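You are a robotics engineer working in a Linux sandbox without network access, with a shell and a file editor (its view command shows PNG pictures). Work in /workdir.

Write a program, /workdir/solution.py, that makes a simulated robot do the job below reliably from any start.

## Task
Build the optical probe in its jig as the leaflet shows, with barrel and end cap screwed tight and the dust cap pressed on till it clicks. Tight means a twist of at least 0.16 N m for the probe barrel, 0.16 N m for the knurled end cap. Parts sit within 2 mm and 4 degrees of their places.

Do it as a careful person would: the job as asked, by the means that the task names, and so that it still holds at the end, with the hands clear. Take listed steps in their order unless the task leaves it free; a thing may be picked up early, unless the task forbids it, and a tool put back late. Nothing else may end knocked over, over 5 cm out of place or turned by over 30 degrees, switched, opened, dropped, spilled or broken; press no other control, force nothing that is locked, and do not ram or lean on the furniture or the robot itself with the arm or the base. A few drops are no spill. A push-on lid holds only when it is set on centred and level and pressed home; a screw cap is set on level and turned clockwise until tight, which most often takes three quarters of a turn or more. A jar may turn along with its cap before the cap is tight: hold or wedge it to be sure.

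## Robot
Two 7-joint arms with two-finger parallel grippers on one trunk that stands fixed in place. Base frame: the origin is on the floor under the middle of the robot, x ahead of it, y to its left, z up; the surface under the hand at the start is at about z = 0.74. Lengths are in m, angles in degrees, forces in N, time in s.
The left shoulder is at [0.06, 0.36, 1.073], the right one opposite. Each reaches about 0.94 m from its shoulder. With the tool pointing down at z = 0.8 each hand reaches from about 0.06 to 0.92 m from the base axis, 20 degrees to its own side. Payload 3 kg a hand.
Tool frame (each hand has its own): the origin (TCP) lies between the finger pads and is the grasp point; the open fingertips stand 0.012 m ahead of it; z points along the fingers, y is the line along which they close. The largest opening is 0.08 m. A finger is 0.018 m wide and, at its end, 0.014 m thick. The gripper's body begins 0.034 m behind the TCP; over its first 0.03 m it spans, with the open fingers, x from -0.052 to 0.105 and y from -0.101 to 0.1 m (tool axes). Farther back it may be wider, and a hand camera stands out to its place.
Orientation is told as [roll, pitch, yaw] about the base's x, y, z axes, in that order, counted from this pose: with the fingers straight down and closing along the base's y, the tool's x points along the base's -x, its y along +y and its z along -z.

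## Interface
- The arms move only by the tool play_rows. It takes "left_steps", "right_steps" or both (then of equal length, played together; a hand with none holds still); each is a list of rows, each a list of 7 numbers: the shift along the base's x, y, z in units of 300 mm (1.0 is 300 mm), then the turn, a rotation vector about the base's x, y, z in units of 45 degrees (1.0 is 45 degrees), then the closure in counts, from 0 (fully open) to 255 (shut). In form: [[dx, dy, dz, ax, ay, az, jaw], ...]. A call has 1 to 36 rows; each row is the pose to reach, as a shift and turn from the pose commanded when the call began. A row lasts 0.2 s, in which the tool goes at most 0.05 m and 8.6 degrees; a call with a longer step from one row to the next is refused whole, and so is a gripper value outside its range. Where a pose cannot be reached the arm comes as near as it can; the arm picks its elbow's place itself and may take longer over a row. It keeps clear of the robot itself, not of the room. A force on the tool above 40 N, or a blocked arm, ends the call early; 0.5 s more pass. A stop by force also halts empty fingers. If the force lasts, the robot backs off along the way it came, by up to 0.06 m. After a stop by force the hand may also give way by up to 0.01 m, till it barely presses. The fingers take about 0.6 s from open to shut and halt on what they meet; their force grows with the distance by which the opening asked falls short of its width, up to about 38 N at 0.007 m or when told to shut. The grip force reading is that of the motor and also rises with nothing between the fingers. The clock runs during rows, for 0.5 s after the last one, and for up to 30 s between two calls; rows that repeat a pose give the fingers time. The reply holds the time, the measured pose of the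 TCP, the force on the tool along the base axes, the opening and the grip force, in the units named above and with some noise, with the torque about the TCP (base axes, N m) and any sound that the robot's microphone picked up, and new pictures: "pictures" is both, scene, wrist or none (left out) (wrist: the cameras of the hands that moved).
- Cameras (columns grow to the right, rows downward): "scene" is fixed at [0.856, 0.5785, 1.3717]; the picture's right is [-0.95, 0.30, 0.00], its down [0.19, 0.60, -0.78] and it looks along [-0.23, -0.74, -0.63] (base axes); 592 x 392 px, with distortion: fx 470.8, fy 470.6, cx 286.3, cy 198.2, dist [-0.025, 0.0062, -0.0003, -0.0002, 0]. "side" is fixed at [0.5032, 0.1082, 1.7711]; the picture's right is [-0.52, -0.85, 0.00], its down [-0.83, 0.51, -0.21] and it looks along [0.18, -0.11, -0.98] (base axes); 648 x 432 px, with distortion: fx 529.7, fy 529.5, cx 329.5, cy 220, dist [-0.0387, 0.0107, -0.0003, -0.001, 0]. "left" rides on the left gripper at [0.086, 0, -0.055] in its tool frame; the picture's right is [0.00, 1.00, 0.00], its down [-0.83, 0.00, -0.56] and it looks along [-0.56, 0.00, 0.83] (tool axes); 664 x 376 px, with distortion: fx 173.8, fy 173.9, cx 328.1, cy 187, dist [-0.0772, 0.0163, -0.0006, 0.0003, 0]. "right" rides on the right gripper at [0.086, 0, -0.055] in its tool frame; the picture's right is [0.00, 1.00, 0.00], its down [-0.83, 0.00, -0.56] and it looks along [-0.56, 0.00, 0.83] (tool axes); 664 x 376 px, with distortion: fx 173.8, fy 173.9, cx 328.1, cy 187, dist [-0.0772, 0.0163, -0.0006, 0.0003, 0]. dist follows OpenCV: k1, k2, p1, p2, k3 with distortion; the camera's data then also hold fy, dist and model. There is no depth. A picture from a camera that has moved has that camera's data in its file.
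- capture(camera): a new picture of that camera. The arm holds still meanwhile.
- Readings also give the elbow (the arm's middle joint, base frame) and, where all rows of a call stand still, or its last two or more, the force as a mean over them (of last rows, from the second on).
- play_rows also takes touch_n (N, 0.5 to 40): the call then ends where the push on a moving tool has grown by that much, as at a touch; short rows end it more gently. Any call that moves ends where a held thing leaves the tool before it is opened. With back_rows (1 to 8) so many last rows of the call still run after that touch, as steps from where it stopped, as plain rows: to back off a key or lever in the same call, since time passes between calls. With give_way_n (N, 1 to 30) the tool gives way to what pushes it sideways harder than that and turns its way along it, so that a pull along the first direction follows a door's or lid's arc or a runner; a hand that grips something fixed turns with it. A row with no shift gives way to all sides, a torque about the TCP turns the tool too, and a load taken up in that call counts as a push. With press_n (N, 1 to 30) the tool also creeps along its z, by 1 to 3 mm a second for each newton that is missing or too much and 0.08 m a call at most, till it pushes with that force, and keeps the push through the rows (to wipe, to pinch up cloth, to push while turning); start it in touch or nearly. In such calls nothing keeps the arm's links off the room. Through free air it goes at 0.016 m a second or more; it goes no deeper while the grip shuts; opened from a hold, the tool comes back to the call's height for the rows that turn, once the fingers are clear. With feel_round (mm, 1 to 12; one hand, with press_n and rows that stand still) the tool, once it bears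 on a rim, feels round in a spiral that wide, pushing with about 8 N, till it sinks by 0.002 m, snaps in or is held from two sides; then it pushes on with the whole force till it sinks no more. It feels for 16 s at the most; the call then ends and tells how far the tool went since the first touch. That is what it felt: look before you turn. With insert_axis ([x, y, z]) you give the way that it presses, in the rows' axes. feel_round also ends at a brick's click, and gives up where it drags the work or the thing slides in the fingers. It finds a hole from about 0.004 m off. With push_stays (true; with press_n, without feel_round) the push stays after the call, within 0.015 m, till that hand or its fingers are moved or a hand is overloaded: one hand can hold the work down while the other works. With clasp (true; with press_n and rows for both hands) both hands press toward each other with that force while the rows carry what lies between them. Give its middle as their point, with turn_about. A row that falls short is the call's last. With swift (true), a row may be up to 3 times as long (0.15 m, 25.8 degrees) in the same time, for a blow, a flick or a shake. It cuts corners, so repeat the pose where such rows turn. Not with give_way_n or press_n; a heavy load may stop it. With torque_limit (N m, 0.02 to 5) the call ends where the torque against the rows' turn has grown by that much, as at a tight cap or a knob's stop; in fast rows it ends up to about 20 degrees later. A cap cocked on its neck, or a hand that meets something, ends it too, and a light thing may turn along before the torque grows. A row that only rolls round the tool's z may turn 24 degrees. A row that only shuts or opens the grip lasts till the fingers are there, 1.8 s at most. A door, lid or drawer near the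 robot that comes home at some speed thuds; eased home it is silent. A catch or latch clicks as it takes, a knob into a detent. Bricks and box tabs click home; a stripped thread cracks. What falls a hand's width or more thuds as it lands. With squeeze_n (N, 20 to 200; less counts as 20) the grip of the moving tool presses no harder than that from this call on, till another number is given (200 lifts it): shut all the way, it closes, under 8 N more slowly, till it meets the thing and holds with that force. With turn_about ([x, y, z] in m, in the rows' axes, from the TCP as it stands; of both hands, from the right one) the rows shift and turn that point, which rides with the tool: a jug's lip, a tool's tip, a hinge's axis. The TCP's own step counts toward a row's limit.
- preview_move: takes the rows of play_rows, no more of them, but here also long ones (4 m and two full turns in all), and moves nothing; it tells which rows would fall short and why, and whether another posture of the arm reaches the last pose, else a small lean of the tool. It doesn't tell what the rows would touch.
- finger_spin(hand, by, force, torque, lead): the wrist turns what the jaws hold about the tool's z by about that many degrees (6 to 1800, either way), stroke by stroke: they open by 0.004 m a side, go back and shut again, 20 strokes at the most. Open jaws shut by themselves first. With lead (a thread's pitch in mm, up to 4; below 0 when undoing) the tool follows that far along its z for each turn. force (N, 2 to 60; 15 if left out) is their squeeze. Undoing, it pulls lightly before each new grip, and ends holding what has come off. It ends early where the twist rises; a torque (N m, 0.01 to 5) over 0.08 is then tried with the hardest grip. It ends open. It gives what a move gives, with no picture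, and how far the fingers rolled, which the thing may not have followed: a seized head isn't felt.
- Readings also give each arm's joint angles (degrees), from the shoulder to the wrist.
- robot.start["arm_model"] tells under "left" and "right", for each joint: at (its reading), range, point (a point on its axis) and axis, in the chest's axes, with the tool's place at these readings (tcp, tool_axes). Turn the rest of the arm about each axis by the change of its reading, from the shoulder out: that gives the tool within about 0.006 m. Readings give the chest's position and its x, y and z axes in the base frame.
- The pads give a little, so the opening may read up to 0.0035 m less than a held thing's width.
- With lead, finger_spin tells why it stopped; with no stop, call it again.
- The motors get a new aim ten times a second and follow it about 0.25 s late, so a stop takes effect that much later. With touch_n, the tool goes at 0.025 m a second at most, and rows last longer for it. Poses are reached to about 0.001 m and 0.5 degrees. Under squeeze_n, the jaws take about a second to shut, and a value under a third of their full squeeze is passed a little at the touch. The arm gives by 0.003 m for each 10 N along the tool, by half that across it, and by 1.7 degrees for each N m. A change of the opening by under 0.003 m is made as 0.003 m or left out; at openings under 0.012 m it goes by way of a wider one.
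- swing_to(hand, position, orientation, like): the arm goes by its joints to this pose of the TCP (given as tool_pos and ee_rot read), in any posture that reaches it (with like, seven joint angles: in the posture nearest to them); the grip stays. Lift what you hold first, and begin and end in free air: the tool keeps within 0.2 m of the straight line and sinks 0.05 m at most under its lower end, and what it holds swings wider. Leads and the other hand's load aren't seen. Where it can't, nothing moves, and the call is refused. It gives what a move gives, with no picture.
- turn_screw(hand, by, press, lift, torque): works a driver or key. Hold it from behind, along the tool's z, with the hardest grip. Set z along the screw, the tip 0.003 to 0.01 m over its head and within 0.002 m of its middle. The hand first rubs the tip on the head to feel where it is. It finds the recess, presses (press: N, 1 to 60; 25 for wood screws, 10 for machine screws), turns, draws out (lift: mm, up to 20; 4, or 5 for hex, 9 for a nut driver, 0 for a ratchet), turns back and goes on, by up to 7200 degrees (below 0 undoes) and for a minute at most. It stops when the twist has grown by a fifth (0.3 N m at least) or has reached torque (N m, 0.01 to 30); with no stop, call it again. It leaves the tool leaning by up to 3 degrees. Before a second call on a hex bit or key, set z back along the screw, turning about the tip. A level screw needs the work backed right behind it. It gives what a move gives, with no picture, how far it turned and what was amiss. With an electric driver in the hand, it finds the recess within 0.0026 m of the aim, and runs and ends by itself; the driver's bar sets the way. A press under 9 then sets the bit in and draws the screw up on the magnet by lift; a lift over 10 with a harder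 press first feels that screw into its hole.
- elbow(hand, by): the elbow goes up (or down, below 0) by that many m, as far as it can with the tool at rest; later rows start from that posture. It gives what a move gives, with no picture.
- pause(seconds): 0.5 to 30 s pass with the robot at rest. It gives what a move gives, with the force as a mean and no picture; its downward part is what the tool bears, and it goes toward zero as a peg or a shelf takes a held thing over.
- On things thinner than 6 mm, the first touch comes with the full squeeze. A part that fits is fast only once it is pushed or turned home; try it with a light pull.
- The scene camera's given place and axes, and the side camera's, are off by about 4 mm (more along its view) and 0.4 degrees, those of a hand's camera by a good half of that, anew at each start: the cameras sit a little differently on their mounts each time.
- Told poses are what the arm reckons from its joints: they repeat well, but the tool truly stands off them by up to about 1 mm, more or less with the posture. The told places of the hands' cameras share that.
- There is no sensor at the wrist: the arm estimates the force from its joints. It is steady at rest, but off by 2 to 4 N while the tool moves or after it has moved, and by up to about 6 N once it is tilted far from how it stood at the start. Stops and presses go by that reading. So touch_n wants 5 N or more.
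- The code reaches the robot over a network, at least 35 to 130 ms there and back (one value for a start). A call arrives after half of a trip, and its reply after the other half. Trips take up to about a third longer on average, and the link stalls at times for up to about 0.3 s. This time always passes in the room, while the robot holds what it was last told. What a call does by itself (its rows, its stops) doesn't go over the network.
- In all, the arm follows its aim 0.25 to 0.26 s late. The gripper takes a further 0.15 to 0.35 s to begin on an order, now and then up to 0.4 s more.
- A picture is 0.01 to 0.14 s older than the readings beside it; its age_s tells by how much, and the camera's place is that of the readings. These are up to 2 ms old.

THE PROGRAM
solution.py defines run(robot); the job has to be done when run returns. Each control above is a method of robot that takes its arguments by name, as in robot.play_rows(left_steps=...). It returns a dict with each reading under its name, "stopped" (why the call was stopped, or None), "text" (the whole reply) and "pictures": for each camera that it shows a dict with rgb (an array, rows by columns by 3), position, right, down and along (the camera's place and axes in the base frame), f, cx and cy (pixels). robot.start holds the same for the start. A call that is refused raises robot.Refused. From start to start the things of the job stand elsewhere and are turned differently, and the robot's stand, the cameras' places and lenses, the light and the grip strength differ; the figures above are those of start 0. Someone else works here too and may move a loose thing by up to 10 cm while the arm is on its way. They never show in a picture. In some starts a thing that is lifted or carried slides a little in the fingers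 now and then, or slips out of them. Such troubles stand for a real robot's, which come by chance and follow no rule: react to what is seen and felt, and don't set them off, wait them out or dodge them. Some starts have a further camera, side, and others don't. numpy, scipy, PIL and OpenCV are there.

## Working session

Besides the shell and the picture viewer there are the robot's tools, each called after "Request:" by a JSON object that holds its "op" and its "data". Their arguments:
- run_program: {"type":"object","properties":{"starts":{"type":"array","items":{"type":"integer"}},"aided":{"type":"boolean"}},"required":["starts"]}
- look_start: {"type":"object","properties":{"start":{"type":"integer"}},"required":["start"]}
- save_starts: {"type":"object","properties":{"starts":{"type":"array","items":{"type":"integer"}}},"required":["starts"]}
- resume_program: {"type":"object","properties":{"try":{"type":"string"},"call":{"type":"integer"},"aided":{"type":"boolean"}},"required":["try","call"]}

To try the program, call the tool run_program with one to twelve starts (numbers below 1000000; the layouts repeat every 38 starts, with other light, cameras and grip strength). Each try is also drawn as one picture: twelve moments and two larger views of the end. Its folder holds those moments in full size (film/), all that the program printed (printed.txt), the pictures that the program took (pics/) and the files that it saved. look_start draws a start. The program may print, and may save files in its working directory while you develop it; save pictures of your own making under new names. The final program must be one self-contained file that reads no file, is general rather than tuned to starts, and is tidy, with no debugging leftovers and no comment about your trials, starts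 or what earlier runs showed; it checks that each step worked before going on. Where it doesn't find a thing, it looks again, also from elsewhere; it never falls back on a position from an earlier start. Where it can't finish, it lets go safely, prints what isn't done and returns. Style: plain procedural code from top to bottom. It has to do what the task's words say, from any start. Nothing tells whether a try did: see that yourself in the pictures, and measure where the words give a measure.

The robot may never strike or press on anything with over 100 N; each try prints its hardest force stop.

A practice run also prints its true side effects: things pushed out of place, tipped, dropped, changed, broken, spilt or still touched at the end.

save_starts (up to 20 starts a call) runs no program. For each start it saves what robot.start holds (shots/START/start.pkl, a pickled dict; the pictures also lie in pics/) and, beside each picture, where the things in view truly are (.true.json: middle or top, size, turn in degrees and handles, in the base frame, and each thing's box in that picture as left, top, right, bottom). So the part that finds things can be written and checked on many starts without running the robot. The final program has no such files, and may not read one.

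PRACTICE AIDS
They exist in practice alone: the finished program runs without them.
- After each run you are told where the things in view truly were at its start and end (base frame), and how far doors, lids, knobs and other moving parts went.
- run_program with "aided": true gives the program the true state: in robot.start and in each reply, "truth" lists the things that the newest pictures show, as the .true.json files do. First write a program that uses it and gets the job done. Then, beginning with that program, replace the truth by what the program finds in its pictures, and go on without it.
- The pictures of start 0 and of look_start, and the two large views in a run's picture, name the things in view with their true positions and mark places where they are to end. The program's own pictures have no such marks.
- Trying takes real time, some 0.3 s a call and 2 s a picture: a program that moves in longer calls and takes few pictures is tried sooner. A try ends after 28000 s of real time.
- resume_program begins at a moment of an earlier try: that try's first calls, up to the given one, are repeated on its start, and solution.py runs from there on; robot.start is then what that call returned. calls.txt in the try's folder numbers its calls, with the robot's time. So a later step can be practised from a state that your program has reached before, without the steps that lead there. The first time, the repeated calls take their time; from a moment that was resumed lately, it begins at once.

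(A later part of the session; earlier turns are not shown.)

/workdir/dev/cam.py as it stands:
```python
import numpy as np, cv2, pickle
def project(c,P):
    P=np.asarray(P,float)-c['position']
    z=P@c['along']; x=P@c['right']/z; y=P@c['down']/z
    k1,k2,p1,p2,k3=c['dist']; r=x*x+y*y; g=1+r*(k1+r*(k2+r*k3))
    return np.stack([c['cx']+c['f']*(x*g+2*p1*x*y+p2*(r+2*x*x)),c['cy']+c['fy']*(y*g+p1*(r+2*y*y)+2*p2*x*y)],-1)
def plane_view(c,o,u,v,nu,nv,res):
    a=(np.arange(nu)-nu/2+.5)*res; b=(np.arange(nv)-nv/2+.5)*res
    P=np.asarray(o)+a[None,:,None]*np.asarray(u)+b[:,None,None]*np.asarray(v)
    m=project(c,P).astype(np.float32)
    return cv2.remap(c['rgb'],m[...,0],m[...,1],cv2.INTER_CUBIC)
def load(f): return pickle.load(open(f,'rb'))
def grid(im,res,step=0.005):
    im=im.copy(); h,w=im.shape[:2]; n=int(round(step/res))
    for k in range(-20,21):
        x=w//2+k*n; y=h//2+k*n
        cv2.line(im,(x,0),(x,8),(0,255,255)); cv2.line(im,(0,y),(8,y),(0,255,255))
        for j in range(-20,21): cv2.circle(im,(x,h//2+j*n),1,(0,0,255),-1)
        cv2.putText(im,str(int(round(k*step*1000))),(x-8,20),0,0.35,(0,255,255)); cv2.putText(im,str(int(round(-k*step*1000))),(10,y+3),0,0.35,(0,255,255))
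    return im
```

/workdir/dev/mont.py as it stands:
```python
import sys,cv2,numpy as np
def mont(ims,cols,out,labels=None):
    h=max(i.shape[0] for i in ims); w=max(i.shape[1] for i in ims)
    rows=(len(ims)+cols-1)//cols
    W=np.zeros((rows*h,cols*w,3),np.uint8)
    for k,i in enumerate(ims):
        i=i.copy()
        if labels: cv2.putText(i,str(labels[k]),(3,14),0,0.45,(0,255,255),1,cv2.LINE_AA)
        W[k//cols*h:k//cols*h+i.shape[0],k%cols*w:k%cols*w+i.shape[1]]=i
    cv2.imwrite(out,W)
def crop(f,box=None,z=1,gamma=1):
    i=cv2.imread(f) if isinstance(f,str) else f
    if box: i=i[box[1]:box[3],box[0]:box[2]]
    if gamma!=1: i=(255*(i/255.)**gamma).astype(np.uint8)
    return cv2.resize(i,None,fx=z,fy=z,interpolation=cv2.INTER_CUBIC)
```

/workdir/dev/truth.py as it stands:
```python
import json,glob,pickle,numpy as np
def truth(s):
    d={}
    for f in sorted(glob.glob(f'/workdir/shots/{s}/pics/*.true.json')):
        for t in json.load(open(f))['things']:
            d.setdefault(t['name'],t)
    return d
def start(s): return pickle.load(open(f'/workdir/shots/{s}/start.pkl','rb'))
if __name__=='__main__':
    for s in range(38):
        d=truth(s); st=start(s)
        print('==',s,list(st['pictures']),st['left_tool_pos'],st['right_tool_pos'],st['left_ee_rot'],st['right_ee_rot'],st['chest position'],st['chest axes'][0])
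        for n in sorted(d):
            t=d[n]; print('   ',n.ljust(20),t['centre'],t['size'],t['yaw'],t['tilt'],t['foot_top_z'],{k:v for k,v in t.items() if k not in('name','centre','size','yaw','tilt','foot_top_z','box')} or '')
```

View /workdir/view/b.png

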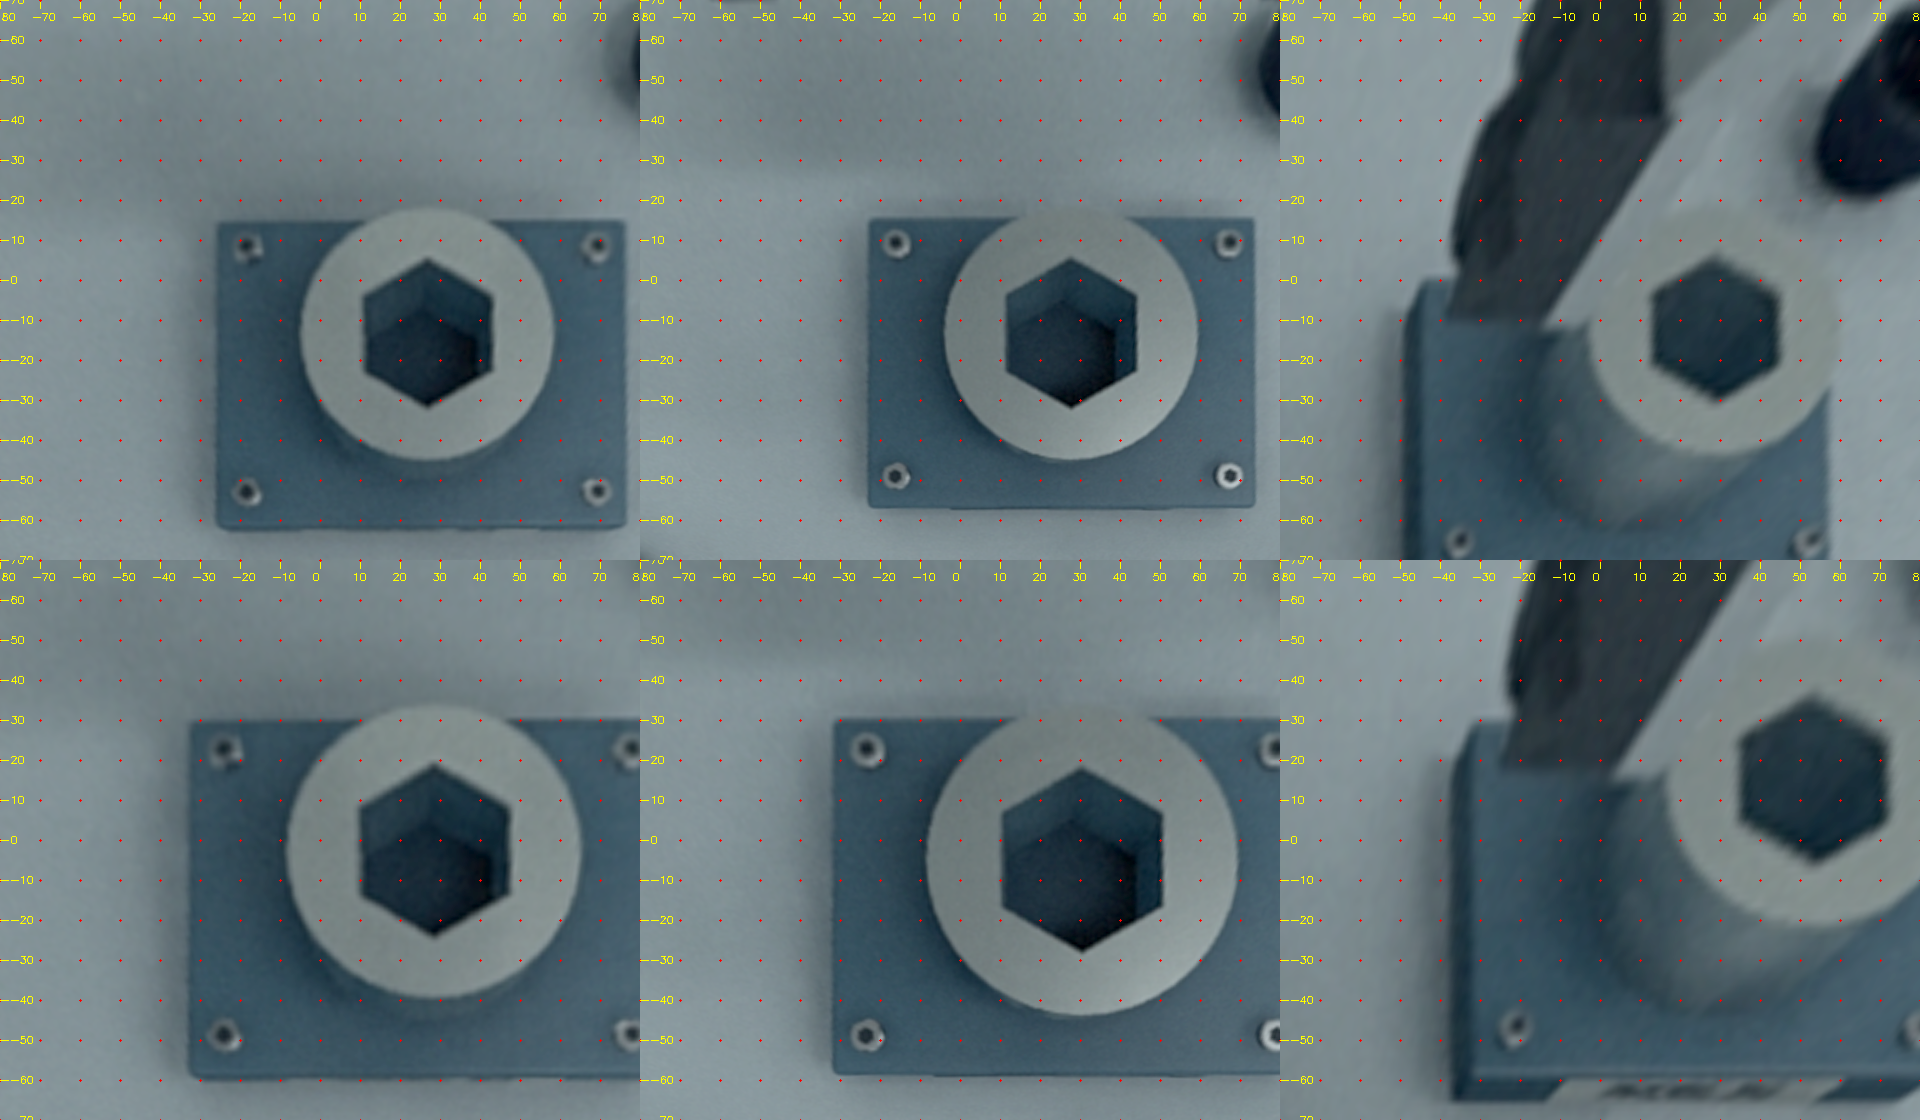

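```bash
cd /workdir; cat > dev/jigs.py <<'E'
import sys; sys.path.insert(0,'/workdir/dev')
from truth import *
from cam import *
from mont import *
out={}; ims=[]
yy,xx=np.mgrid[-22:23,-22:23]*2.; r=np.hypot(xx,yy)
def nm(m): return (m/m.sum()).astype(np.float32)
for s in range(38):
    st=start(s); T=truth(s); best=[]
    for cam in ['side','left','right','scene']:
        c=st['pictures'][cam]
        im=plane_view(c,[0.65,-0.1,0.776],[0,-1,0],[-1,0,0],300,250,0.002)
        g=np.log(im[...,0].astype(np.float32)+10)
        f=lambda m: cv2.filter2D(g,-1,nm(m))
        ann=[f((r>20)&(r<29)&(np.floor((np.arctan2(yy,xx)+np.pi)/np.pi*3)%6==k)) for k in range(6)]
        sc=np.minimum(np.min(ann,0)-f(r<14),np.min(ann,0)-f((r>34)&(r<40)))
        j,i=np.unravel_index(sc.argmax(),sc.shape)
        best.append((sc.max(),0.65-(j-124.5)*.002,-0.1-(i-149.5)*.002,cam))
    b=max(best); J=np.array(b[1:3]); out[s]=J
    ds=sorted((round(float(np.linalg.norm(np.array(t['centre'][:2])-J)),3),n.split()[-2][:6] if n!='probe barrel' else 'BARREL') for n,t in T.items())
    far=[(round(float(np.hypot(t['centre'][0]-.06,t['centre'][1]+.36)),2),round(float(np.hypot(t['centre'][0]-.06,t['centre'][1]-.36)),2)) for n,t in T.items() if n!='probe leaflet']
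    print(s,J.round(3),round(float(b[0]),2),'R %.2f L %.2f'%(np.hypot(J[0]-.06,J[1]+.36),np.hypot(J[0]-.06,J[1]-.36)),ds[:3],'worst',max(min(f) for f in far), 'nleft',sum(f[0]>0.82 for f in far))
    im=plane_view(st['pictures']['side'],[0.72,-0.1,0.745],[0,-1,0],[-1,0,0],300,230,0.004)[:,:,::-1]
    ims.append(crop(im,None,1,0.7))
pickle.dump(out,open('/workdir/dev/jigs.pkl','wb'))
mont(ims[:36],6,'/workdir/view/b.png',list(range(38)))
E
python3 dev/jigs.py
```

```text
0 [ 0.713 -0.107] 1.09 R 0.70 L 0.80 [(0.103, 'spacer'), (0.11, 'BARREL'), (0.133, 'baffle')] worst 0.8 nleft 1
1 [ 0.607 -0.103] 0.98 R 0.60 L 0.72 [(0.101, 'dust'), (0.112, 'lens'), (0.126, 'apertu')] worst 0.77 nleft 1
2 [ 0.659 -0.103] 1.03 R 0.65 L 0.76 [(0.12, 'apertu'), (0.127, 'baffle'), (0.157, 'end')] worst 0.72 nleft 1
3 [ 0.713 -0.101] 0.94 R 0.70 L 0.80 [(0.105, 'lens'), (0.112, 'apertu'), (0.137, 'BARREL')] worst 0.79 nleft 3
4 [ 0.605 -0.107] 1.16 R 0.60 L 0.72 [(0.078, 'apertu'), (0.091, 'BARREL'), (0.157, 'lens')] worst 0.79 nleft 0
5 [ 0.659 -0.149] 1.42 R 0.64 L 0.79 [(0.112, 'probe'), (0.121, 'lens'), (0.163, 'spacer')] worst 0.81 nleft 1
6 [ 0.755 -0.095] 1.02 R 0.74 L 0.83 [(0.143, 'pressu'), (0.15, 'apertu'), (0.158, 'probe')] worst 0.83 nleft 4
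7 [ 0.607 -0.103] 1.23 R 0.60 L 0.72 [(0.117, 'end'), (0.128, 'dust'), (0.135, 'probe')] worst 0.74 nleft 1
8 [ 0.707 -0.147] 1.03 R 0.68 L 0.82 [(0.099, 'dust'), (0.113, 'end'), (0.145, 'BARREL')] worst 0.82 nleft 3
9 [ 0.703 -0.207] 1.29 R 0.66 L 0.86 [(0.105, 'dust'), (0.142, 'lens'), (0.142, 'lens')] worst 0.78 nleft 1
10 [ 0.659 -0.053] 0.88 R 0.67 L 0.73 [(0.119, 'pressu'), (0.124, 'spacer'), (0.126, 'lens')] worst 0.8 nleft 2
11 [ 0.663 -0.145] 1.0 R 0.64 L 0.79 [(0.12, 'pressu'), (0.127, 'dust'), (0.136, 'baffle')] worst 0.79 nleft 0
12 [ 0.709 -0.157] 1.22 R 0.68 L 0.83 [(0.07, 'spacer'), (0.134, 'baffle'), (0.14, 'end')] worst 0.82 nleft 0
13 [ 0.713 -0.153] 1.07 R 0.69 L 0.83 [(0.116, 'spacer'), (0.164, 'pressu'), (0.195, 'dust')] worst 0.84 nleft 3
14 [ 0.759 -0.107] 1.02 R 0.74 L 0.84 [(0.11, 'BARREL'), (0.11, 'filter'), (0.111, 'lens')] worst 0.83 nleft 3
15 [ 0.659 -0.105] 0.66 R 0.65 L 0.76 [(0.121, 'lens'), (0.125, 'dust'), (0.141, 'BARREL')] worst 0.79 nleft 2
16 [ 0.609 -0.099] 0.63 R 0.61 L 0.72 [(0.116, 'lens'), (0.133, 'filter'), (0.138, 'dust')] worst 0.78 nleft 0
17 [ 0.661 -0.055] 1.05 R 0.67 L 0.73 [(0.119, 'filter'), (0.132, 'end'), (0.14, 'pressu')] worst 0.79 nleft 1
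18 [ 0.611 -0.097] 1.12 R 0.61 L 0.72 [(0.116, 'end'), (0.12, 'BARREL'), (0.157, 'lens')] worst 0.81 nleft 1
19 [ 0.765 -0.051] 1.12 R 0.77 L 0.82 [(0.143, 'lens'), (0.161, 'probe'), (0.193, 'pressu')] worst 0.85 nleft 3
20 [ 0.607 -0.103] 1.11 R 0.60 L 0.72 [(0.125, 'spacer'), (0.127, 'baffle'), (0.139, 'lens')] worst 0.72 nleft 1
21 [ 0.603 -0.103] 1.18 R 0.60 L 0.71 [(0.121, 'probe'), (0.136, 'dust'), (0.139, 'filter')] worst 0.76 nleft 1
22 [ 0.657 -0.147] 1.3 R 0.63 L 0.78 [(0.121, 'lens'), (0.127, 'probe'), (0.139, 'end')] worst 0.8 nleft 1
23 [ 0.709 -0.145] 1.18 R 0.68 L 0.82 [(0.082, 'lens'), (0.133, 'baffle'), (0.14, 'lens')] worst 0.81 nleft 1
24 [ 0.663 -0.043] 1.09 R 0.68 L 0.73 [(0.139, 'lens'), (0.142, 'BARREL'), (0.157, 'filter')] worst 0.79 nleft 1
25 [ 0.711 -0.155] 1.03 R 0.68 L 0.83 [(0.102, 'apertu'), (0.122, 'baffle'), (0.149, 'spacer')] worst 0.8 nleft 1
26 [ 0.659 -0.053] 1.35 R 0.67 L 0.73 [(0.105, 'lens'), (0.124, 'BARREL'), (0.143, 'spacer')] worst 0.82 nleft 0
27 [ 0.657 -0.145] 1.06 R 0.63 L 0.78 [(0.113, 'filter'), (0.115, 'dust'), (0.122, 'pressu')] worst 0.77 nleft 1
28 [ 0.609 -0.005] 0.98 R 0.65 L 0.66 [(0.127, 'end'), (0.14, 'pressu'), (0.142, 'spacer')] worst 0.75 nleft 1
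29 [ 0.659 -0.151] 1.1 R 0.63 L 0.79 [(0.077, 'BARREL'), (0.12, 'probe'), (0.144, 'pressu')] worst 0.81 nleft 0
30 [ 0.709 -0.097] 0.87 R 0.70 L 0.79 [(0.122, 'spacer'), (0.133, 'lens'), (0.144, 'end')] worst 0.85 nleft 2
31 [ 0.709 -0.045] 1.13 R 0.72 L 0.77 [(0.124, 'lens'), (0.14, 'apertu'), (0.154, 'lens')] worst 0.82 nleft 2
32 [ 0.707 -0.247] 1.02 R 0.66 L 0.89 [(0.106, 'apertu'), (0.14, 'probe'), (0.155, 'BARREL')] worst 0.82 nleft 0
33 [ 0.759 -0.145] 0.95 R 0.73 L 0.86 [(0.105, 'dust'), (0.11, 'pressu'), (0.111, 'filter')] worst 0.84 nleft 3
34 [ 0.611 -0.095] 1.05 R 0.61 L 0.71 [(0.113, 'baffle'), (0.116, 'lens'), (0.119, 'dust')] worst 0.71 nleft 1
35 [ 0.613 -0.105] 1.08 R 0.61 L 0.72 [(0.112, 'lens'), (0.147, 'probe'), (0.156, 'spacer')] worst 0.76 nleft 1
36 [ 0.711 -0.151] 1.11 R 0.68 L 0.83 [(0.114, 'baffle'), (0.124, 'filter'), (0.124, 'pressu')] worst 0.79 nleft 2
37 [ 0.659 -0.205] 1.07 R 0.62 L 0.82 [(0.099, 'lens'), (0.137, 'spacer'), (0.142, 'filter')] worst 0.83 nleft 1
```

View /workdir/view/b.png

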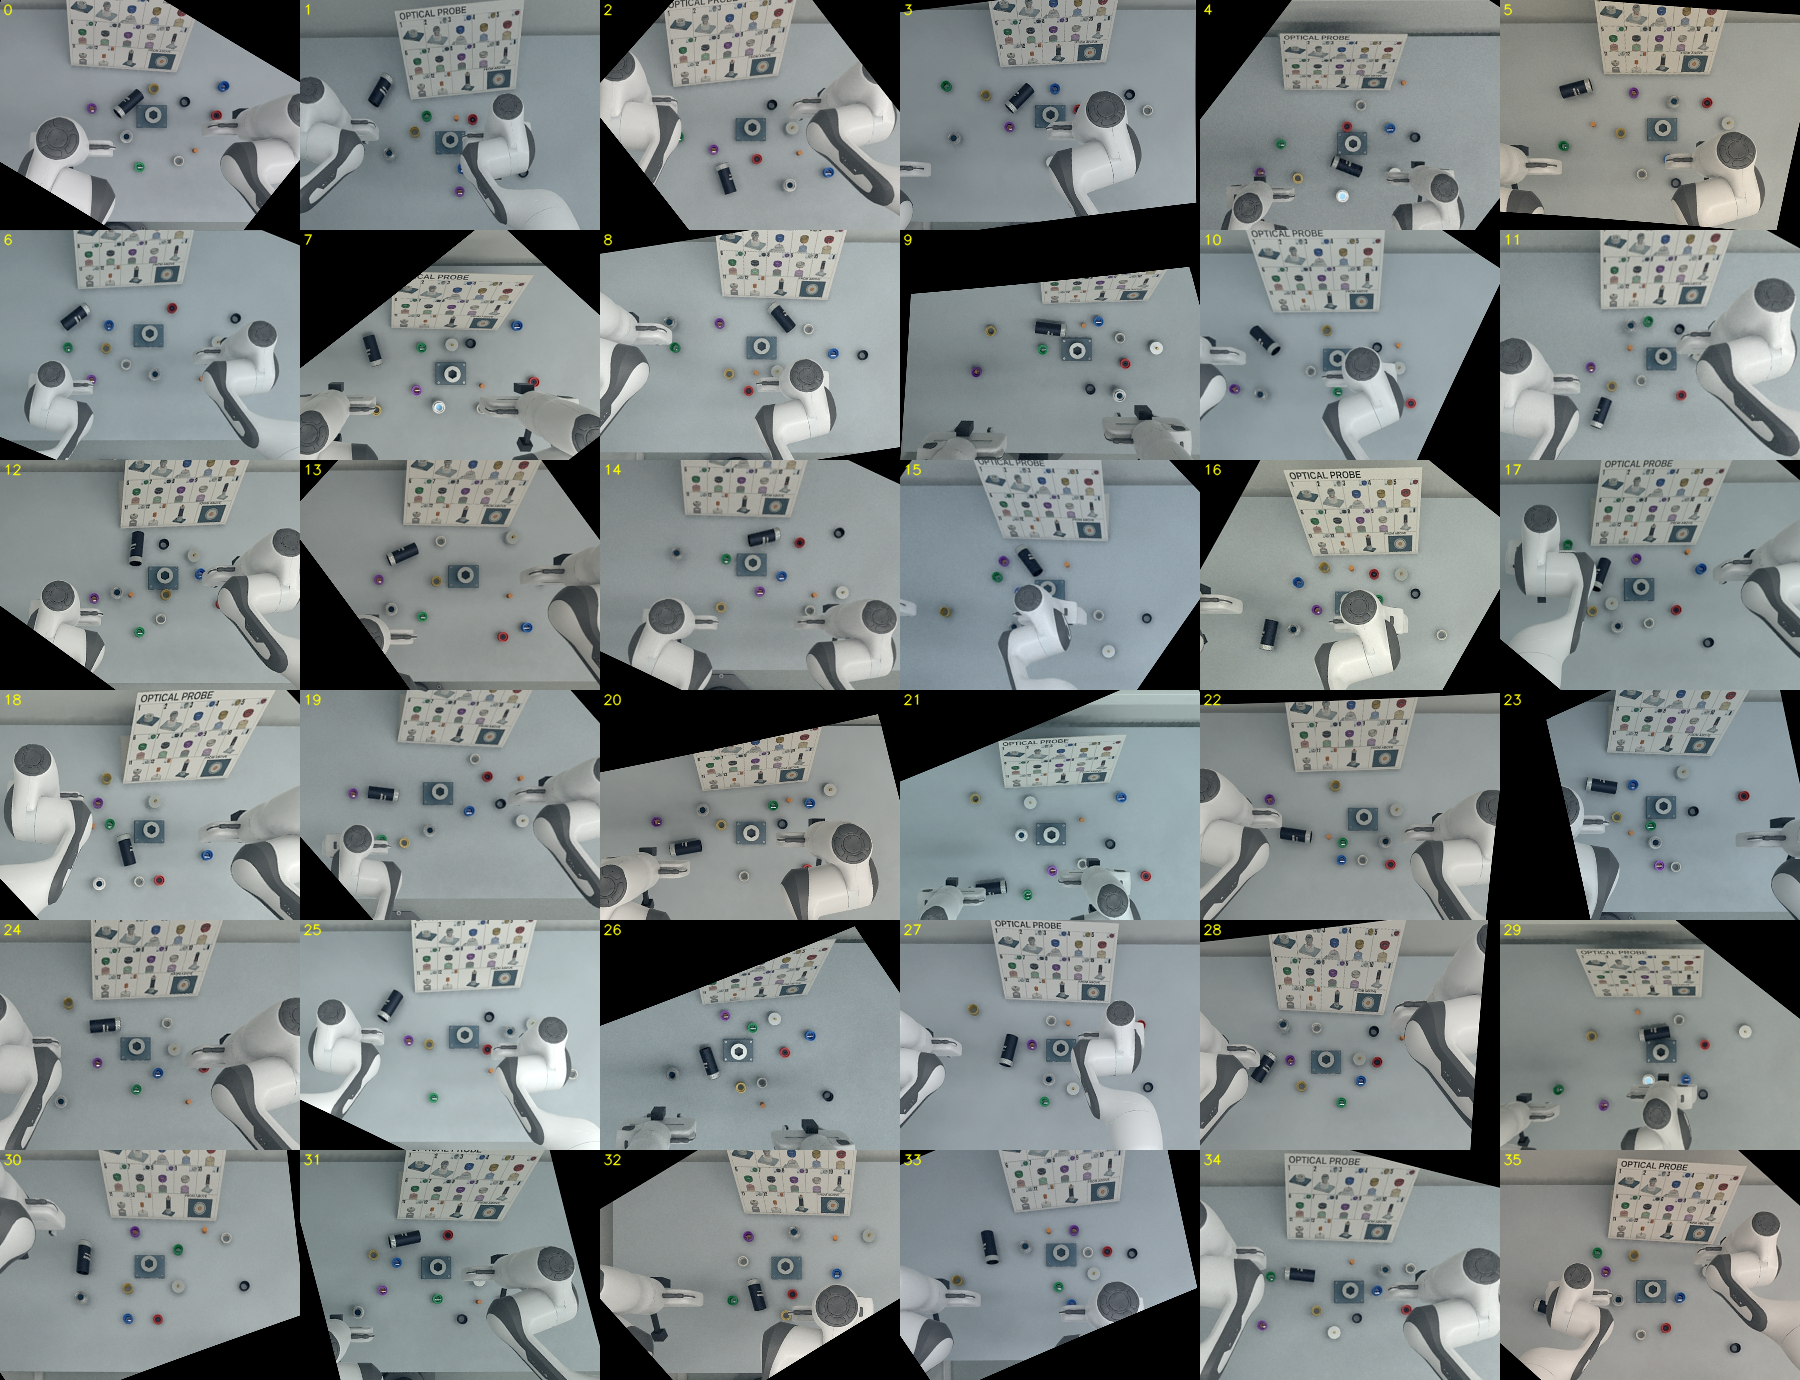

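```bash
cd /workdir; cat > dev/lib1.py <<'E'
import numpy as np, cv2, pickle, time, warnings
warnings.filterwarnings('ignore')
from scipy.spatial.transform import Rotation as Rot
R0=np.diag([-1.,1.,-1.])
S={}; CMD={}; JAW={'left':0,'right':0}
def rot_of(rpy): return Rot.from_euler('xyz',rpy,degrees=True).as_matrix()@R0
def rpy_of(R): return Rot.from_matrix(R@R0.T).as_euler('xyz',degrees=True)
def pose(h):
    r=S['r']; return np.array(r[h+'_tool_pos']),rot_of(r[h+'_ee_rot'])
def note(r):
    S['r']={**S.get('r',{}),**r}; return r
def begin(robot):
    note(robot.start)
    for h in JAW: CMD[h]=pose(h)
def brief(h,tag=''):
    r=S['r']; p,R=pose(h)
    print(tag,'t',r['t'],r[h+'_tool_pos'],r[h+'_ee_rot'],'err',((p-CMD[h][0])*1000).round(1),Rot.from_matrix(R@CMD[h][1].T).as_rotvec(degrees=True).round(1),'F',r[h+'_contact_force'],'M',r[h+'_moment'],'o',r[h+'_opening'],r[h+'_gripper_force'],(r['stopped'] or '')[:100])
def move(robot,h,p,R=None,jaw=None,step=0.04,dstep=8.0,hold=0,**kw):
    p0,Ra=CMD[h]
    if R is None: R=Ra
    if jaw is not None: JAW[h]=jaw
    d=np.array(p)-p0; rv=Rot.from_matrix(R@Ra.T).as_rotvec(degrees=True)
    n=int(max(1,np.ceil(np.linalg.norm(d)/step),np.ceil(np.linalg.norm(rv)/dstep)))
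    k=min(n,36-hold)
    rows=[list(d*i/n/0.3)+list(rv*i/n/45)+[JAW[h]] for i in list(range(1,k+1))+[k]*hold]
    r=note(robot.play_rows(**{h+'_steps':[[float(x) for x in q] for q in rows]},**kw))
    if r['stopped'] or 'press_n' in kw: CMD[h]=pose(h); return r
    CMD[h]=(p0+d*k/n,Rot.from_rotvec(rv*k/n,degrees=True).as_matrix()@Ra)
    if k<n: return move(robot,h,p,R,jaw,step,dstep,hold,**kw)
    return r
def grip(robot,h,jaw,**kw):
    JAW[h]=jaw
    return note(robot.play_rows(**{h+'_steps':[[0,0,0,0,0,0,jaw]]*2},**kw))
def snap(robot,cam,name):
    r=note(robot.capture(camera=cam)); p=r['pictures'][cam]
    p['reading']={a:b for a,b in S['r'].items() if a!='pictures'}
    pickle.dump(p,open(name+'.pkl','wb'))
    return p
E
cat dev/lib1.py > solution.py; cat >> solution.py <<'E'
def run(robot):
    begin(robot)
    h='right'; R=rot_of([0,0,0])
    P=np.array([0.66,-0.2,0.87])
    for d in ([0.1,0,0],[0,0.1,0],[0,0,0.1],[-0.1,0,0],[0,-0.1,0]):
        move(robot,h,P+d,R); brief(h,'away')
        move(robot,h,P,R); brief(h,'back')
        note(robot.pause(seconds=0.5)); brief(h,' pause')
        note(robot.pause(seconds=2)); brief(h,' pause2')
    for k in range(6):
        move(robot,h,P+[0.0002*(k+1),0,0],R); brief(h,'small x')
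    for k in range(6):
        move(robot,h,P+[0.0012,0.0002*(k+1),0],R); brief(h,'small y')
    for k in range(4):
        move(robot,h,P+[0.0012,0.0012,0],rot_of([0,0.15*(k+1),0])); brief(h,'small pitch')
    for k in range(8):
        move(robot,h,P+[0,0,-0.004*k],R,step=0.002); brief(h,'down')
    r=robot.preview_move(right_steps=[[1,0,0,0,0,0,0],[1.2,0,0,0,0,0,0]]); print(r)
    r=robot.preview_move(right_steps=[[0.1,0,0,0,0,0,0],[0.1,0,0,0,0,3.9,0]]); print(r)
    r=robot.preview_move(right_steps=[[0.1,0,0,0,0,0,0]]); print(r)
    for st,kw in [(0.001,dict(touch_n=5)),(0.0005,dict(touch_n=5)),(0.002,dict(touch_n=5)),(0.001,dict(touch_n=3))]:
        move(robot,h,[0.5,-0.52,0.80],R); move(robot,h,[0.5,-0.52,0.758],R)
        r=move(robot,h,[0.5,-0.52,0.745],R,step=st,**kw); brief(h,'touch'); 
    print(r['text'])
    move(robot,h,[0.5,-0.52,0.753],R)
    for k in range(6):
        move(robot,h,[0.5,-0.52,0.753-0.001*k],R,hold=2); brief(h,'push')
    move(robot,h,[0.5,-0.52,0.755],R)
    r=move(robot,h,[0.5,-0.52,0.755],R,hold=8,press_n=6); brief(h,'press'); print(r['text'][-300:])
    move(robot,h,[0.5,-0.52,0.85],R); brief(h,'up')
E
```

```text
(no output)
```

Request:
{"op": "run_program", "data": {"starts": [2]}}

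```text
start 2: the program ran to its end; ended at 88 s after 69 calls; force stops 0; side effects: none; picture: runs/005_start2/film.png
truly, at the start (base frame, m): probe nose middle [0.435, -0.245, 0.764], turned -156.0 degrees; blue lens cell middle [0.488, -0.407, 0.751], turned 138.0 degrees; spacer tube middle [0.644, 0.326, 0.753], turned 101.0 degrees; red aperture stop middle [0.541, -0.124, 0.749], turned 50.0 degrees; green lens cell middle [0.629, 0.187, 0.75], turned 83.0 degrees; black baffle ring middle [0.757, -0.183, 0.749], turned -142.0 degrees; purple filter cell middle [0.579, 0.049, 0.749], turned -103.0 degrees; pressure ring middle [0.715, -0.47, 0.749], turned -19.0 degrees; probe barrel middle [0.461, 0.0, 0.765], turned -162.0 degrees; knurled end cap middle [0.662, -0.26, 0.757], turned 156.0 degrees; dust cap middle [0.566, -0.293, 0.75], turned -170.0 degrees; probe leaflet middle [0.949, 0.01, 0.873], turned -84.0 degrees
truly, at the end (base frame, m): probe nose middle [0.435, -0.245, 0.764], turned -156.0 degrees; blue lens cell middle [0.488, -0.407, 0.751], turned 138.0 degrees; spacer tube middle [0.644, 0.326, 0.753], turned 101.0 degrees; red aperture stop middle [0.541, -0.124, 0.749], turned 50.0 degrees; green lens cell middle [0.629, 0.187, 0.75], turned 83.0 degrees; black baffle ring middle [0.757, -0.183, 0.749], turned -142.0 degrees; purple filter cell middle [0.579, 0.049, 0.749], turned -103.0 degrees; pressure ring middle [0.715, -0.47, 0.749], turned -19.0 degrees; probe barrel middle [0.461, 0.0, 0.765], turned -162.0 degrees; knurled end cap middle [0.662, -0.26, 0.757], turned 156.0 degrees; dust cap middle [0.566, -0.293, 0.75], turned -170.0 degrees
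15] o 0.0799 0.0 stopped in row 9 (right hand): the force on the tool changed by as much as was asked; the commanded 
t: 75.5
left_tool_pos: [0.6062, 0.2767, 1.0576]
left_ee_rot: [-0.1, 0.0, -0.1]
left_contact_force: [-1.2, 0.6, 0.6]
left_moment: [0.08, -0.03, -0.04]
left_opening: 0.0799
left_gripper_force: 0.0
left_joint angles: [6.4, 1.5, 2.3, 118.7, 0.0, 59.7, 8.6]
left_elbow: [0.1501, 0.3471, 1.3871]
right_tool_pos: [0.5002, -0.5202, 0.7522]
right_ee_rot: [0.1, 0.1, 0.0]
right_contact_force: [-0.4, 0.2, 1.2]
right_moment: [-0.05, 0.22, -0.15]
right_opening: 0.0799
right_gripper_force: 0.0
right_joint angles: [-19.1, 27.2, -0.6, 140.4, 1.6, 12.6, -21.2]
right_elbow: [0.2649, -0.4321, 1.3169]
right joints allow a turn about the tool's z of: [180.0, -230.0]
chest position: [0.0, 0.0001, 1.0729]
chest axes: [[1.0, 0.0, 0.0], [0.0, 1.0, 0.0], [0.0, 0.0, 1.0]]
stopped in row 9 (right hand): the force on the tool changed by as much as was asked; the commanded pose now lies on the row's line, as far along as the tool got
push t 77.6 [0.5002, -0.5202, 0.7532] [0.1, 0.1, 0.0] err [ 0.2 -0.2  0.2] [ 0.1  0.1 -0. ] F [-0.2, 0.0, 1.2] M [-0.04, 0.17, -0.13] o 0.0799 0.1 
push t 78.8 [0.5002, -0.5204, 0.7522] [0.1, 0.1, 0.0] err [ 0.2 -0.4  0.2] [ 0.1  0.1 -0. ] F [0.6, -0.8, 0.6] M [0.13, 0.27, -0.17] o 0.0799 0.1 
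push t 80.0 [0.5003, -0.5205, 0.7522] [0.1, 0.1, 0.0] err [ 0.3 -0.5  1.2] [ 0.1  0.1 -0. ] F [0.7, -1.1, 2.9] M [0.2, 0.27, -0.16] o 0.0799 0.0 
push t 81.3 [0.5006, -0.5206, 0.7522] [0.1, 0.1, 0.0] err [ 0.6 -0.6  2.2] [ 0.1  0.1 -0. ] F [-0.6, -0.3, 6.9] M [-0.09, 0.32, -0.22] o 0.0797 0.0 
push t 82.5 [0.5006, -0.5205, 0.7522] [0.1, 0.1, 0.0] err [ 0.6 -0.5  3.2] [ 0.1  0.1 -0. ] F [1.1, -1.3, 7.6] M [0.13, 0.33, -0.12] o 0.0797 0.1 
push t 83.7 [0.5006, -0.5205, 0.7522] [0.1, 0.1, 0.0] err [ 0.6 -0.5  4.2] [ 0.1  0.1 -0. ] F [0.3, -1.0, 10.2] M [0.15, 0.34, -0.15] o 0.0797 0.1 
press t 87.0 [0.5006, -0.5205, 0.7523] [0.1, 0.1, 0.0] err [0. 0. 0.] [0. 0. 0.] F [0.3, 1.2, 5.3] M [-0.3, 0.33, -0.11] o 0.0799 0.1 
_force: 0.1
right_joint angles: [-19.2, 27.2, -0.6, 140.3, 1.6, 12.6, -21.2]
right_elbow: [0.2659, -0.4318, 1.3158]
right joints allow a turn about the tool's z of: [180.0, -240.0]
chest position: [-0.0001, 0.0002, 1.0729]
chest axes: [[1.0, 0.0, 0.0001], [0.0, 1.0, -0.0001], [-0.0001, 0.0001, 1.0]]
up t 88.2 [0.499, -0.5196, 0.8468] [-0.4, 0.0, 0.0] err [-1.   0.4 -3.2] [-0.4  0.  -0. ] F [1.2, -0.3, -0.6] M [-0.07, 0.44, 0.03] o 0.0799 0.0
```

```bash
cd /workdir; cut -c1-900 runs/005_start2/printed.txt | grep -v -e elbow -e chest -e "joint angles" -e "^left_" | sed -E 's/\[[-0-9., ]+\] \[[-0-9., ]+\] err/err/; s/ o 0.079.*0\.[0-9] $//' | head -90
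```

```text
away t 1.6 err [-0.4 -0.5  0.1] [0.  0.3 0. ] F [1.3, 0.2, 0.3] M [-0.16, 0.28, -0.12]
back t 3.0 err [ 0.  -0.2  0.1] [ 0.1 -0.   0. ] F [0.7, -0.5, 0.4] M [0.16, 0.25, -0.05]
 pause t 4.2 err [ 0.2 -0.3 -0.3] [0.  0.1 0. ] F [0.5, -0.1, 0.1] M [0.04, 0.19, -0.09]
 pause2 t 6.8 err [ 0.2 -0.3 -0.2] [0.  0.1 0. ] F [0.6, -0.1, 0.1] M [0.07, 0.19, -0.09]
away t 8.1 err [ 0.6 -0.5 -0.5] [-0.1  0.2 -0.1] F [0.7, -0.3, 0.9] M [-0.06, 0.23, 0.02]
back t 9.3 err [0.1 0.4 0.2] [ 0.2  0.1 -0. ] F [0.9, 0.3, 0.1] M [0.1, 0.34, -0.03]
 pause t 10.4 err [0. 0. 0.] [0.  0.1 0. ] F [0.5, 0.3, 0.2] M [0.05, 0.43, 0.01]
 pause2 t 13.1 err [0. 0. 0.] [0.  0.1 0. ] F [0.4, 0.3, 0.2] M [0.06, 0.43, 0.02]
away t 14.3 err [-0.4 -0.1  0. ] [0.  0.1 0. ] F [0.3, 0.2, -0.3] M [0.03, 0.19, -0.2]
back t 15.5 err [0.7 0.1 0.6] [0.  0.1 0. ] F [0.8, 1.2, 1.3] M [-0.08, 0.43, 0.03]
 pause t 16.6 err [0.5 0.  0.5] [ 0.1  0.1 -0. ] F [1.2, 1.0, 1.3] M [-0.1, 0.44, 0.04]
 pause2 t 19.3 err [0.5 0.  0.4] [ 0.1  0.1 -0. ] F [1.2, 1.1, 1.2] M [-0.11, 0.42, 0.03]
away t 20.5 err [-0.3  0.3  0.1] [ 0.1 -0.1 -0.1] F [0.5, 0.5, 0.2] M [-0.05, 0.05, -0.03]
back t 21.8 err [ 0.  -0.8  0.2] [0.  0.3 0. ] F [-0.6, 1.1, 0.8] M [-0.12, 0.23, -0.16]
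 pause t 22.9 err [0.1 0.5 0. ] [0.  0.1 0. ] F [-0.1, 0.4, 0.9] M [0.06, 0.32, -0.2]
 pause2 t 25.5 err [0.1 0.4 0.1] [0.  0.1 0. ] F [-0.1, 0.3, 0.8] M [0.09, 0.31, -0.21]
away t 26.7 err [ 0.3 -0.3  0.4] [0.2 0.1 0.1] F [0.9, 1.4, 0.9] M [-0.17, 0.28, -0.18]
back t 27.9 err [-0.1  0.   0.3] [-0.1  0.1 -0.1] F [-0.1, -0.6, -0.4] M [0.06, -0.06, -0.19]
 pause t 29.1 err [-0.2  0.   0.4] [ 0.1  0.1 -0. ] F [0.5, 0.4, -0.2] M [0.0, 0.09, -0.16]
 pause2 t 31.7 err [-0.3  0.   0.3] [ 0.1  0.1 -0. ] F [0.4, 0.3, -0.2] M [0.01, 0.08, -0.16]
small x t 32.5 err [-0.5  0.   0.3] [0.  0.1 0. ] F [0.4, 0.3, -0.2] M [0.01, 0.1, -0.17]
small x t 33.4 err [ 0.2 -0.1  0.3] [0.  0.1 0. ] F [0.1, 0.2, 0.7] M [-0.06, 0.14, -0.11]
small x t 34.2 err [-0.   0.   0.4] [0.  0.1 0. ] F [0.1, 0.1, 0.6] M [-0.08, 0.14, -0.1]
small x t 35.0 err [-0.2  0.   0.4] [ 0.1  0.1 -0. ] F [0.1, 0.1, 0.7] M [-0.06, 0.13, -0.13]
small x t 35.9 err [-0.4  0.   0.4] [ 0.1  0.1 -0. ] F [0.1, 0.1, 0.7] M [-0.06, 0.13, -0.11]
small x t 36.7 err [-0.6  0.   0.4] [ 0.1  0.1 -0. ] F [0.1, 0.0, 0.6] M [-0.04, 0.14, -0.12]
small y t 37.5 err [0.  0.5 0.3] [0.  0.1 0. ] F [-0.2, 0.5, 0.3] M [-0.08, 0.12, -0.15]
small y t 38.4 err [0.  0.2 0.3] [ 0.1  0.1 -0. ] F [-0.1, 0.5, 0.4] M [-0.05, 0.15, -0.15]
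small y t 39.2 err [0.  0.  0.3] [ 0.1  0.1 -0. ] F [-0.2, 0.5, 0.4] M [-0.1, 0.12, -0.14]
small y t 40.0 err [ 0.  -0.2  0.3] [0.  0.1 0. ] F [-0.2, 0.4, 0.5] M [-0.09, 0.11, -0.17]
small y t 40.9 err [ 0.  -0.4  0.3] [ 0.1  0.1 -0. ] F [-0.1, 0.5, 0.5] M [-0.08, 0.13, -0.15]
small y t 41.7 err [ 0.  -0.6  0.3] [0.  0.1 0. ] F [-0.2, 0.4, 0.4] M [-0.09, 0.11, -0.15]
small pitch t 42.6 err [ 0.  -0.6  0.3] [ 0.1 -0.  -0. ] F [-0.2, 0.4, 0.5] M [-0.1, 0.09, -0.15]
small pitch t 43.4 err [ 0.  -0.6  0.3] [ 0.  -0.2  0. ] F [-0.2, 0.5, 0.4] M [-0.11, 0.12, -0.15]
small pitch t 44.2 err [0.3 0.6 0.5] [ 0.2  0.  -0. ] F [0.0, 0.5, 0.4] M [-0.13, 0.04, -0.2]
small pitch t 45.1 err [0.3 0.4 0.3] [ 0.2 -0.  -0. ] F [-0.5, 0.6, 0.7] M [-0.11, -0.02, -0.14]
down t 45.9 err [-0.1  0.   0.3] [ 0.1  0.1 -0. ] F [0.5, 1.2, -0.5] M [-0.12, 0.33, 0.05]
down t 47.1 err [-0.3  0.   0.1] [0.  0.1 0. ] F [0.2, 0.3, -0.1] M [-0.08, 0.26, -0.13]
down t 48.4 err [-0.3  0.2  0.1] [0.  0.1 0. ] F [-0.3, -0.5, 1.7] M [0.13, 0.1, -0.16]
down t 49.6 err [-0.3  0.3  0.4] [ 0.1  0.1 -0. ] F [0.6, 0.2, 1.1] M [-0.11, 0.27, -0.19]
down t 50.9 err [ 0.1  0.4 -0.3] [ 0.1  0.1 -0. ] F [0.2, 0.1, 0.8] M [-0.05, 0.29, -0.2]
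down t 52.2 err [-0.1  0.3 -0.1] [0.  0.1 0. ] F [-0.1, 1.4, 0.8] M [-0.02, 0.25, 0.03]
down t 53.4 err [-0.1  0.2  0.1] [ 0.1  0.1 -0. ] F [0.5, 0.9, 0.6] M [-0.15, 0.29, -0.11]
down t 54.6 err [ 0.   0.3 -0.4] [ 0.1  0.1 -0. ] F [0.0, 1.2, 1.7] M [-0.27, 0.16, -0.13]
{'stopped': None, 'text': 'right hand would fall short: row 1, 2 (row 1: the arm is stretched; short by 0.109 m and 0.0 degrees; no clear posture reaches the last pose from here)', 'right hand would fall short': 'row 1, 2 (row 1: the arm is stretched; short by 0.109 m and 0.0 degrees; no clear posture reaches the last pose from here)', 'pictures': {}}
{'stopped': None, 'text': 'every row is in reach', 'every row is in reach': '', 'pictures': {}}
{'stopped': None, 'text': 'every row is in reach', 'every row is in reach': '', 'pictures': {}}
touch t 61.3 err [0. 0. 0.] [0. 0. 0.] F [0.4, -0.1, -0.1] M [0.04, 0.36, -0.24] o 0.0799 0.0 stopped in row 10 (right hand): the force on the tool changed by as much as was asked; the commanded
touch t 67.3 err [0. 0. 0.] [0. 0. 0.] F [0.4, -0.4, 1.3] M [0.08, 0.39, -0.26] o 0.0799 0.0 stopped in row 17 (right hand): the force on the tool changed by as much as was asked; the commanded
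touch t 71.1 err [0. 0. 0.] [0. 0. 0.] F [0.1, 0.9, 0.7] M [-0.14, 0.37, -0.19] o 0.0799 0.0 stopped in row 5 (right hand): the force on the tool changed by as much as was asked; the commanded 
touch t 75.5 err [0. 0. 0.] [0. 0. 0.] F [-0.4, 0.2, 1.2] M [-0.05, 0.22, -0.15] o 0.0799 0.0 stopped in row 9 (right hand): the force on the tool changed by as much as was asked; the commanded 
t: 75.5
right_tool_pos: [0.5002, -0.5202, 0.7522]
right_ee_rot: [0.1, 0.1, 0.0]
right_contact_force: [-0.4, 0.2, 1.2]
right_moment: [-0.05, 0.22, -0.15]
right_opening: 0.0799
right_gripper_force: 0.0
right joints allow a turn about the tool's z of: [180.0, -230.0]
stopped in row 9 (right hand): the force on the tool changed by as much as was asked; the commanded pose now lies on the row's line, as far along as the tool got
push t 77.6 err [ 0.2 -0.2  0.2] [ 0.1  0.1 -0. ] F [-0.2, 0.0, 1.2] M [-0.04, 0.17, -0.13]
push t 78.8 err [ 0.2 -0.4  0.2] [ 0.1  0.1 -0. ] F [0.6, -0.8, 0.6] M [0.13, 0.27, -0.17]
push t 80.0 err [ 0.3 -0.5  1.2] [ 0.1  0.1 -0. ] F [0.7, -1.1, 2.9] M [0.2, 0.27, -0.16]
push t 81.3 err [ 0.6 -0.6  2.2] [ 0.1  0.1 -0. ] F [-0.6, -0.3, 6.9] M [-0.09, 0.32, -0.22]
push t 82.5 err [ 0.6 -0.5  3.2] [ 0.1  0.1 -0. ] F [1.1, -1.3, 7.6] M [0.13, 0.33, -0.12]
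push t 83.7 err [ 0.6 -0.5  4.2] [ 0.1  0.1 -0. ] F [0.3, -1.0, 10.2] M [0.15, 0.34, -0.15]
press t 87.0 err [0. 0. 0.] [0. 0. 0.] F [0.3, 1.2, 5.3] M [-0.3, 0.33, -0.11]
_force: 0.1
right joints allow a turn about the tool's z of: [180.0, -240.0]
up t 88.2 err [-1.   0.4 -3.2] [-0.4  0.  -0. ] F [1.2, -0.3, -0.6] M [-0.07, 0.44, 0.03]
```

```bash
cd /workdir; cat dev/lib1.py > solution.py; cat >> solution.py <<'E'
def run(robot):
    begin(robot)
    d=np.array([0.6,-0.8,0]); up=np.array([0,0,1.])
    RL=np.column_stack([up,np.cross(d,up),d])
    P=np.array([0.58,-0.12,1.02])
    def lpos(dist,dz): return P-d*dist+up*dz-RL@np.array([0.086,0,-0.055])
    r=note(robot.swing_to(hand='left',position=list(lpos(0.25,0.08)),orientation=list(rpy_of(RL)))); CMD['left']=pose('left')
    for k,y in enumerate([127,37,-53]):
        move(robot,'right',P,rot_of([0,0,y])); snap(robot,'left',f'hand{k}')
    move(robot,'right',P,rot_of([0,0,97]))
    move(robot,'left',lpos(0.09,-0.005),RL); snap(robot,'left','pad0')
    move(robot,'right',P,rot_of([0,0,127])); grip(robot,'right',160); snap(robot,'left','pad1')
    move(robot,'left',lpos(0.3,0.05),RL)
    h='right'; J=np.array([0.662,-0.103,0.776]); k=0
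    for yaw,off,hh in [(0,0,0.09),(0,0,0.16),(0,0.086,0.09),(90,0.02,0.09),(180,0.02,0.09),(180,0.086,0.16),(90,0.086,0.12),(0,0.03,0.09),(-90,0.02,0.09),(-90,0.086,0.16),(0,0.086,0.16),(0,0.02,0.09)]:
        R=rot_of([0,0,yaw-20]); 
        move(robot,h,J+[0,0,hh]+R@np.array([off-0.086,0,0.055]),R,0,hold=1); brief(h)
        snap(robot,h,f'cal{k}'); k+=1
E
```

```text
(no output)
```

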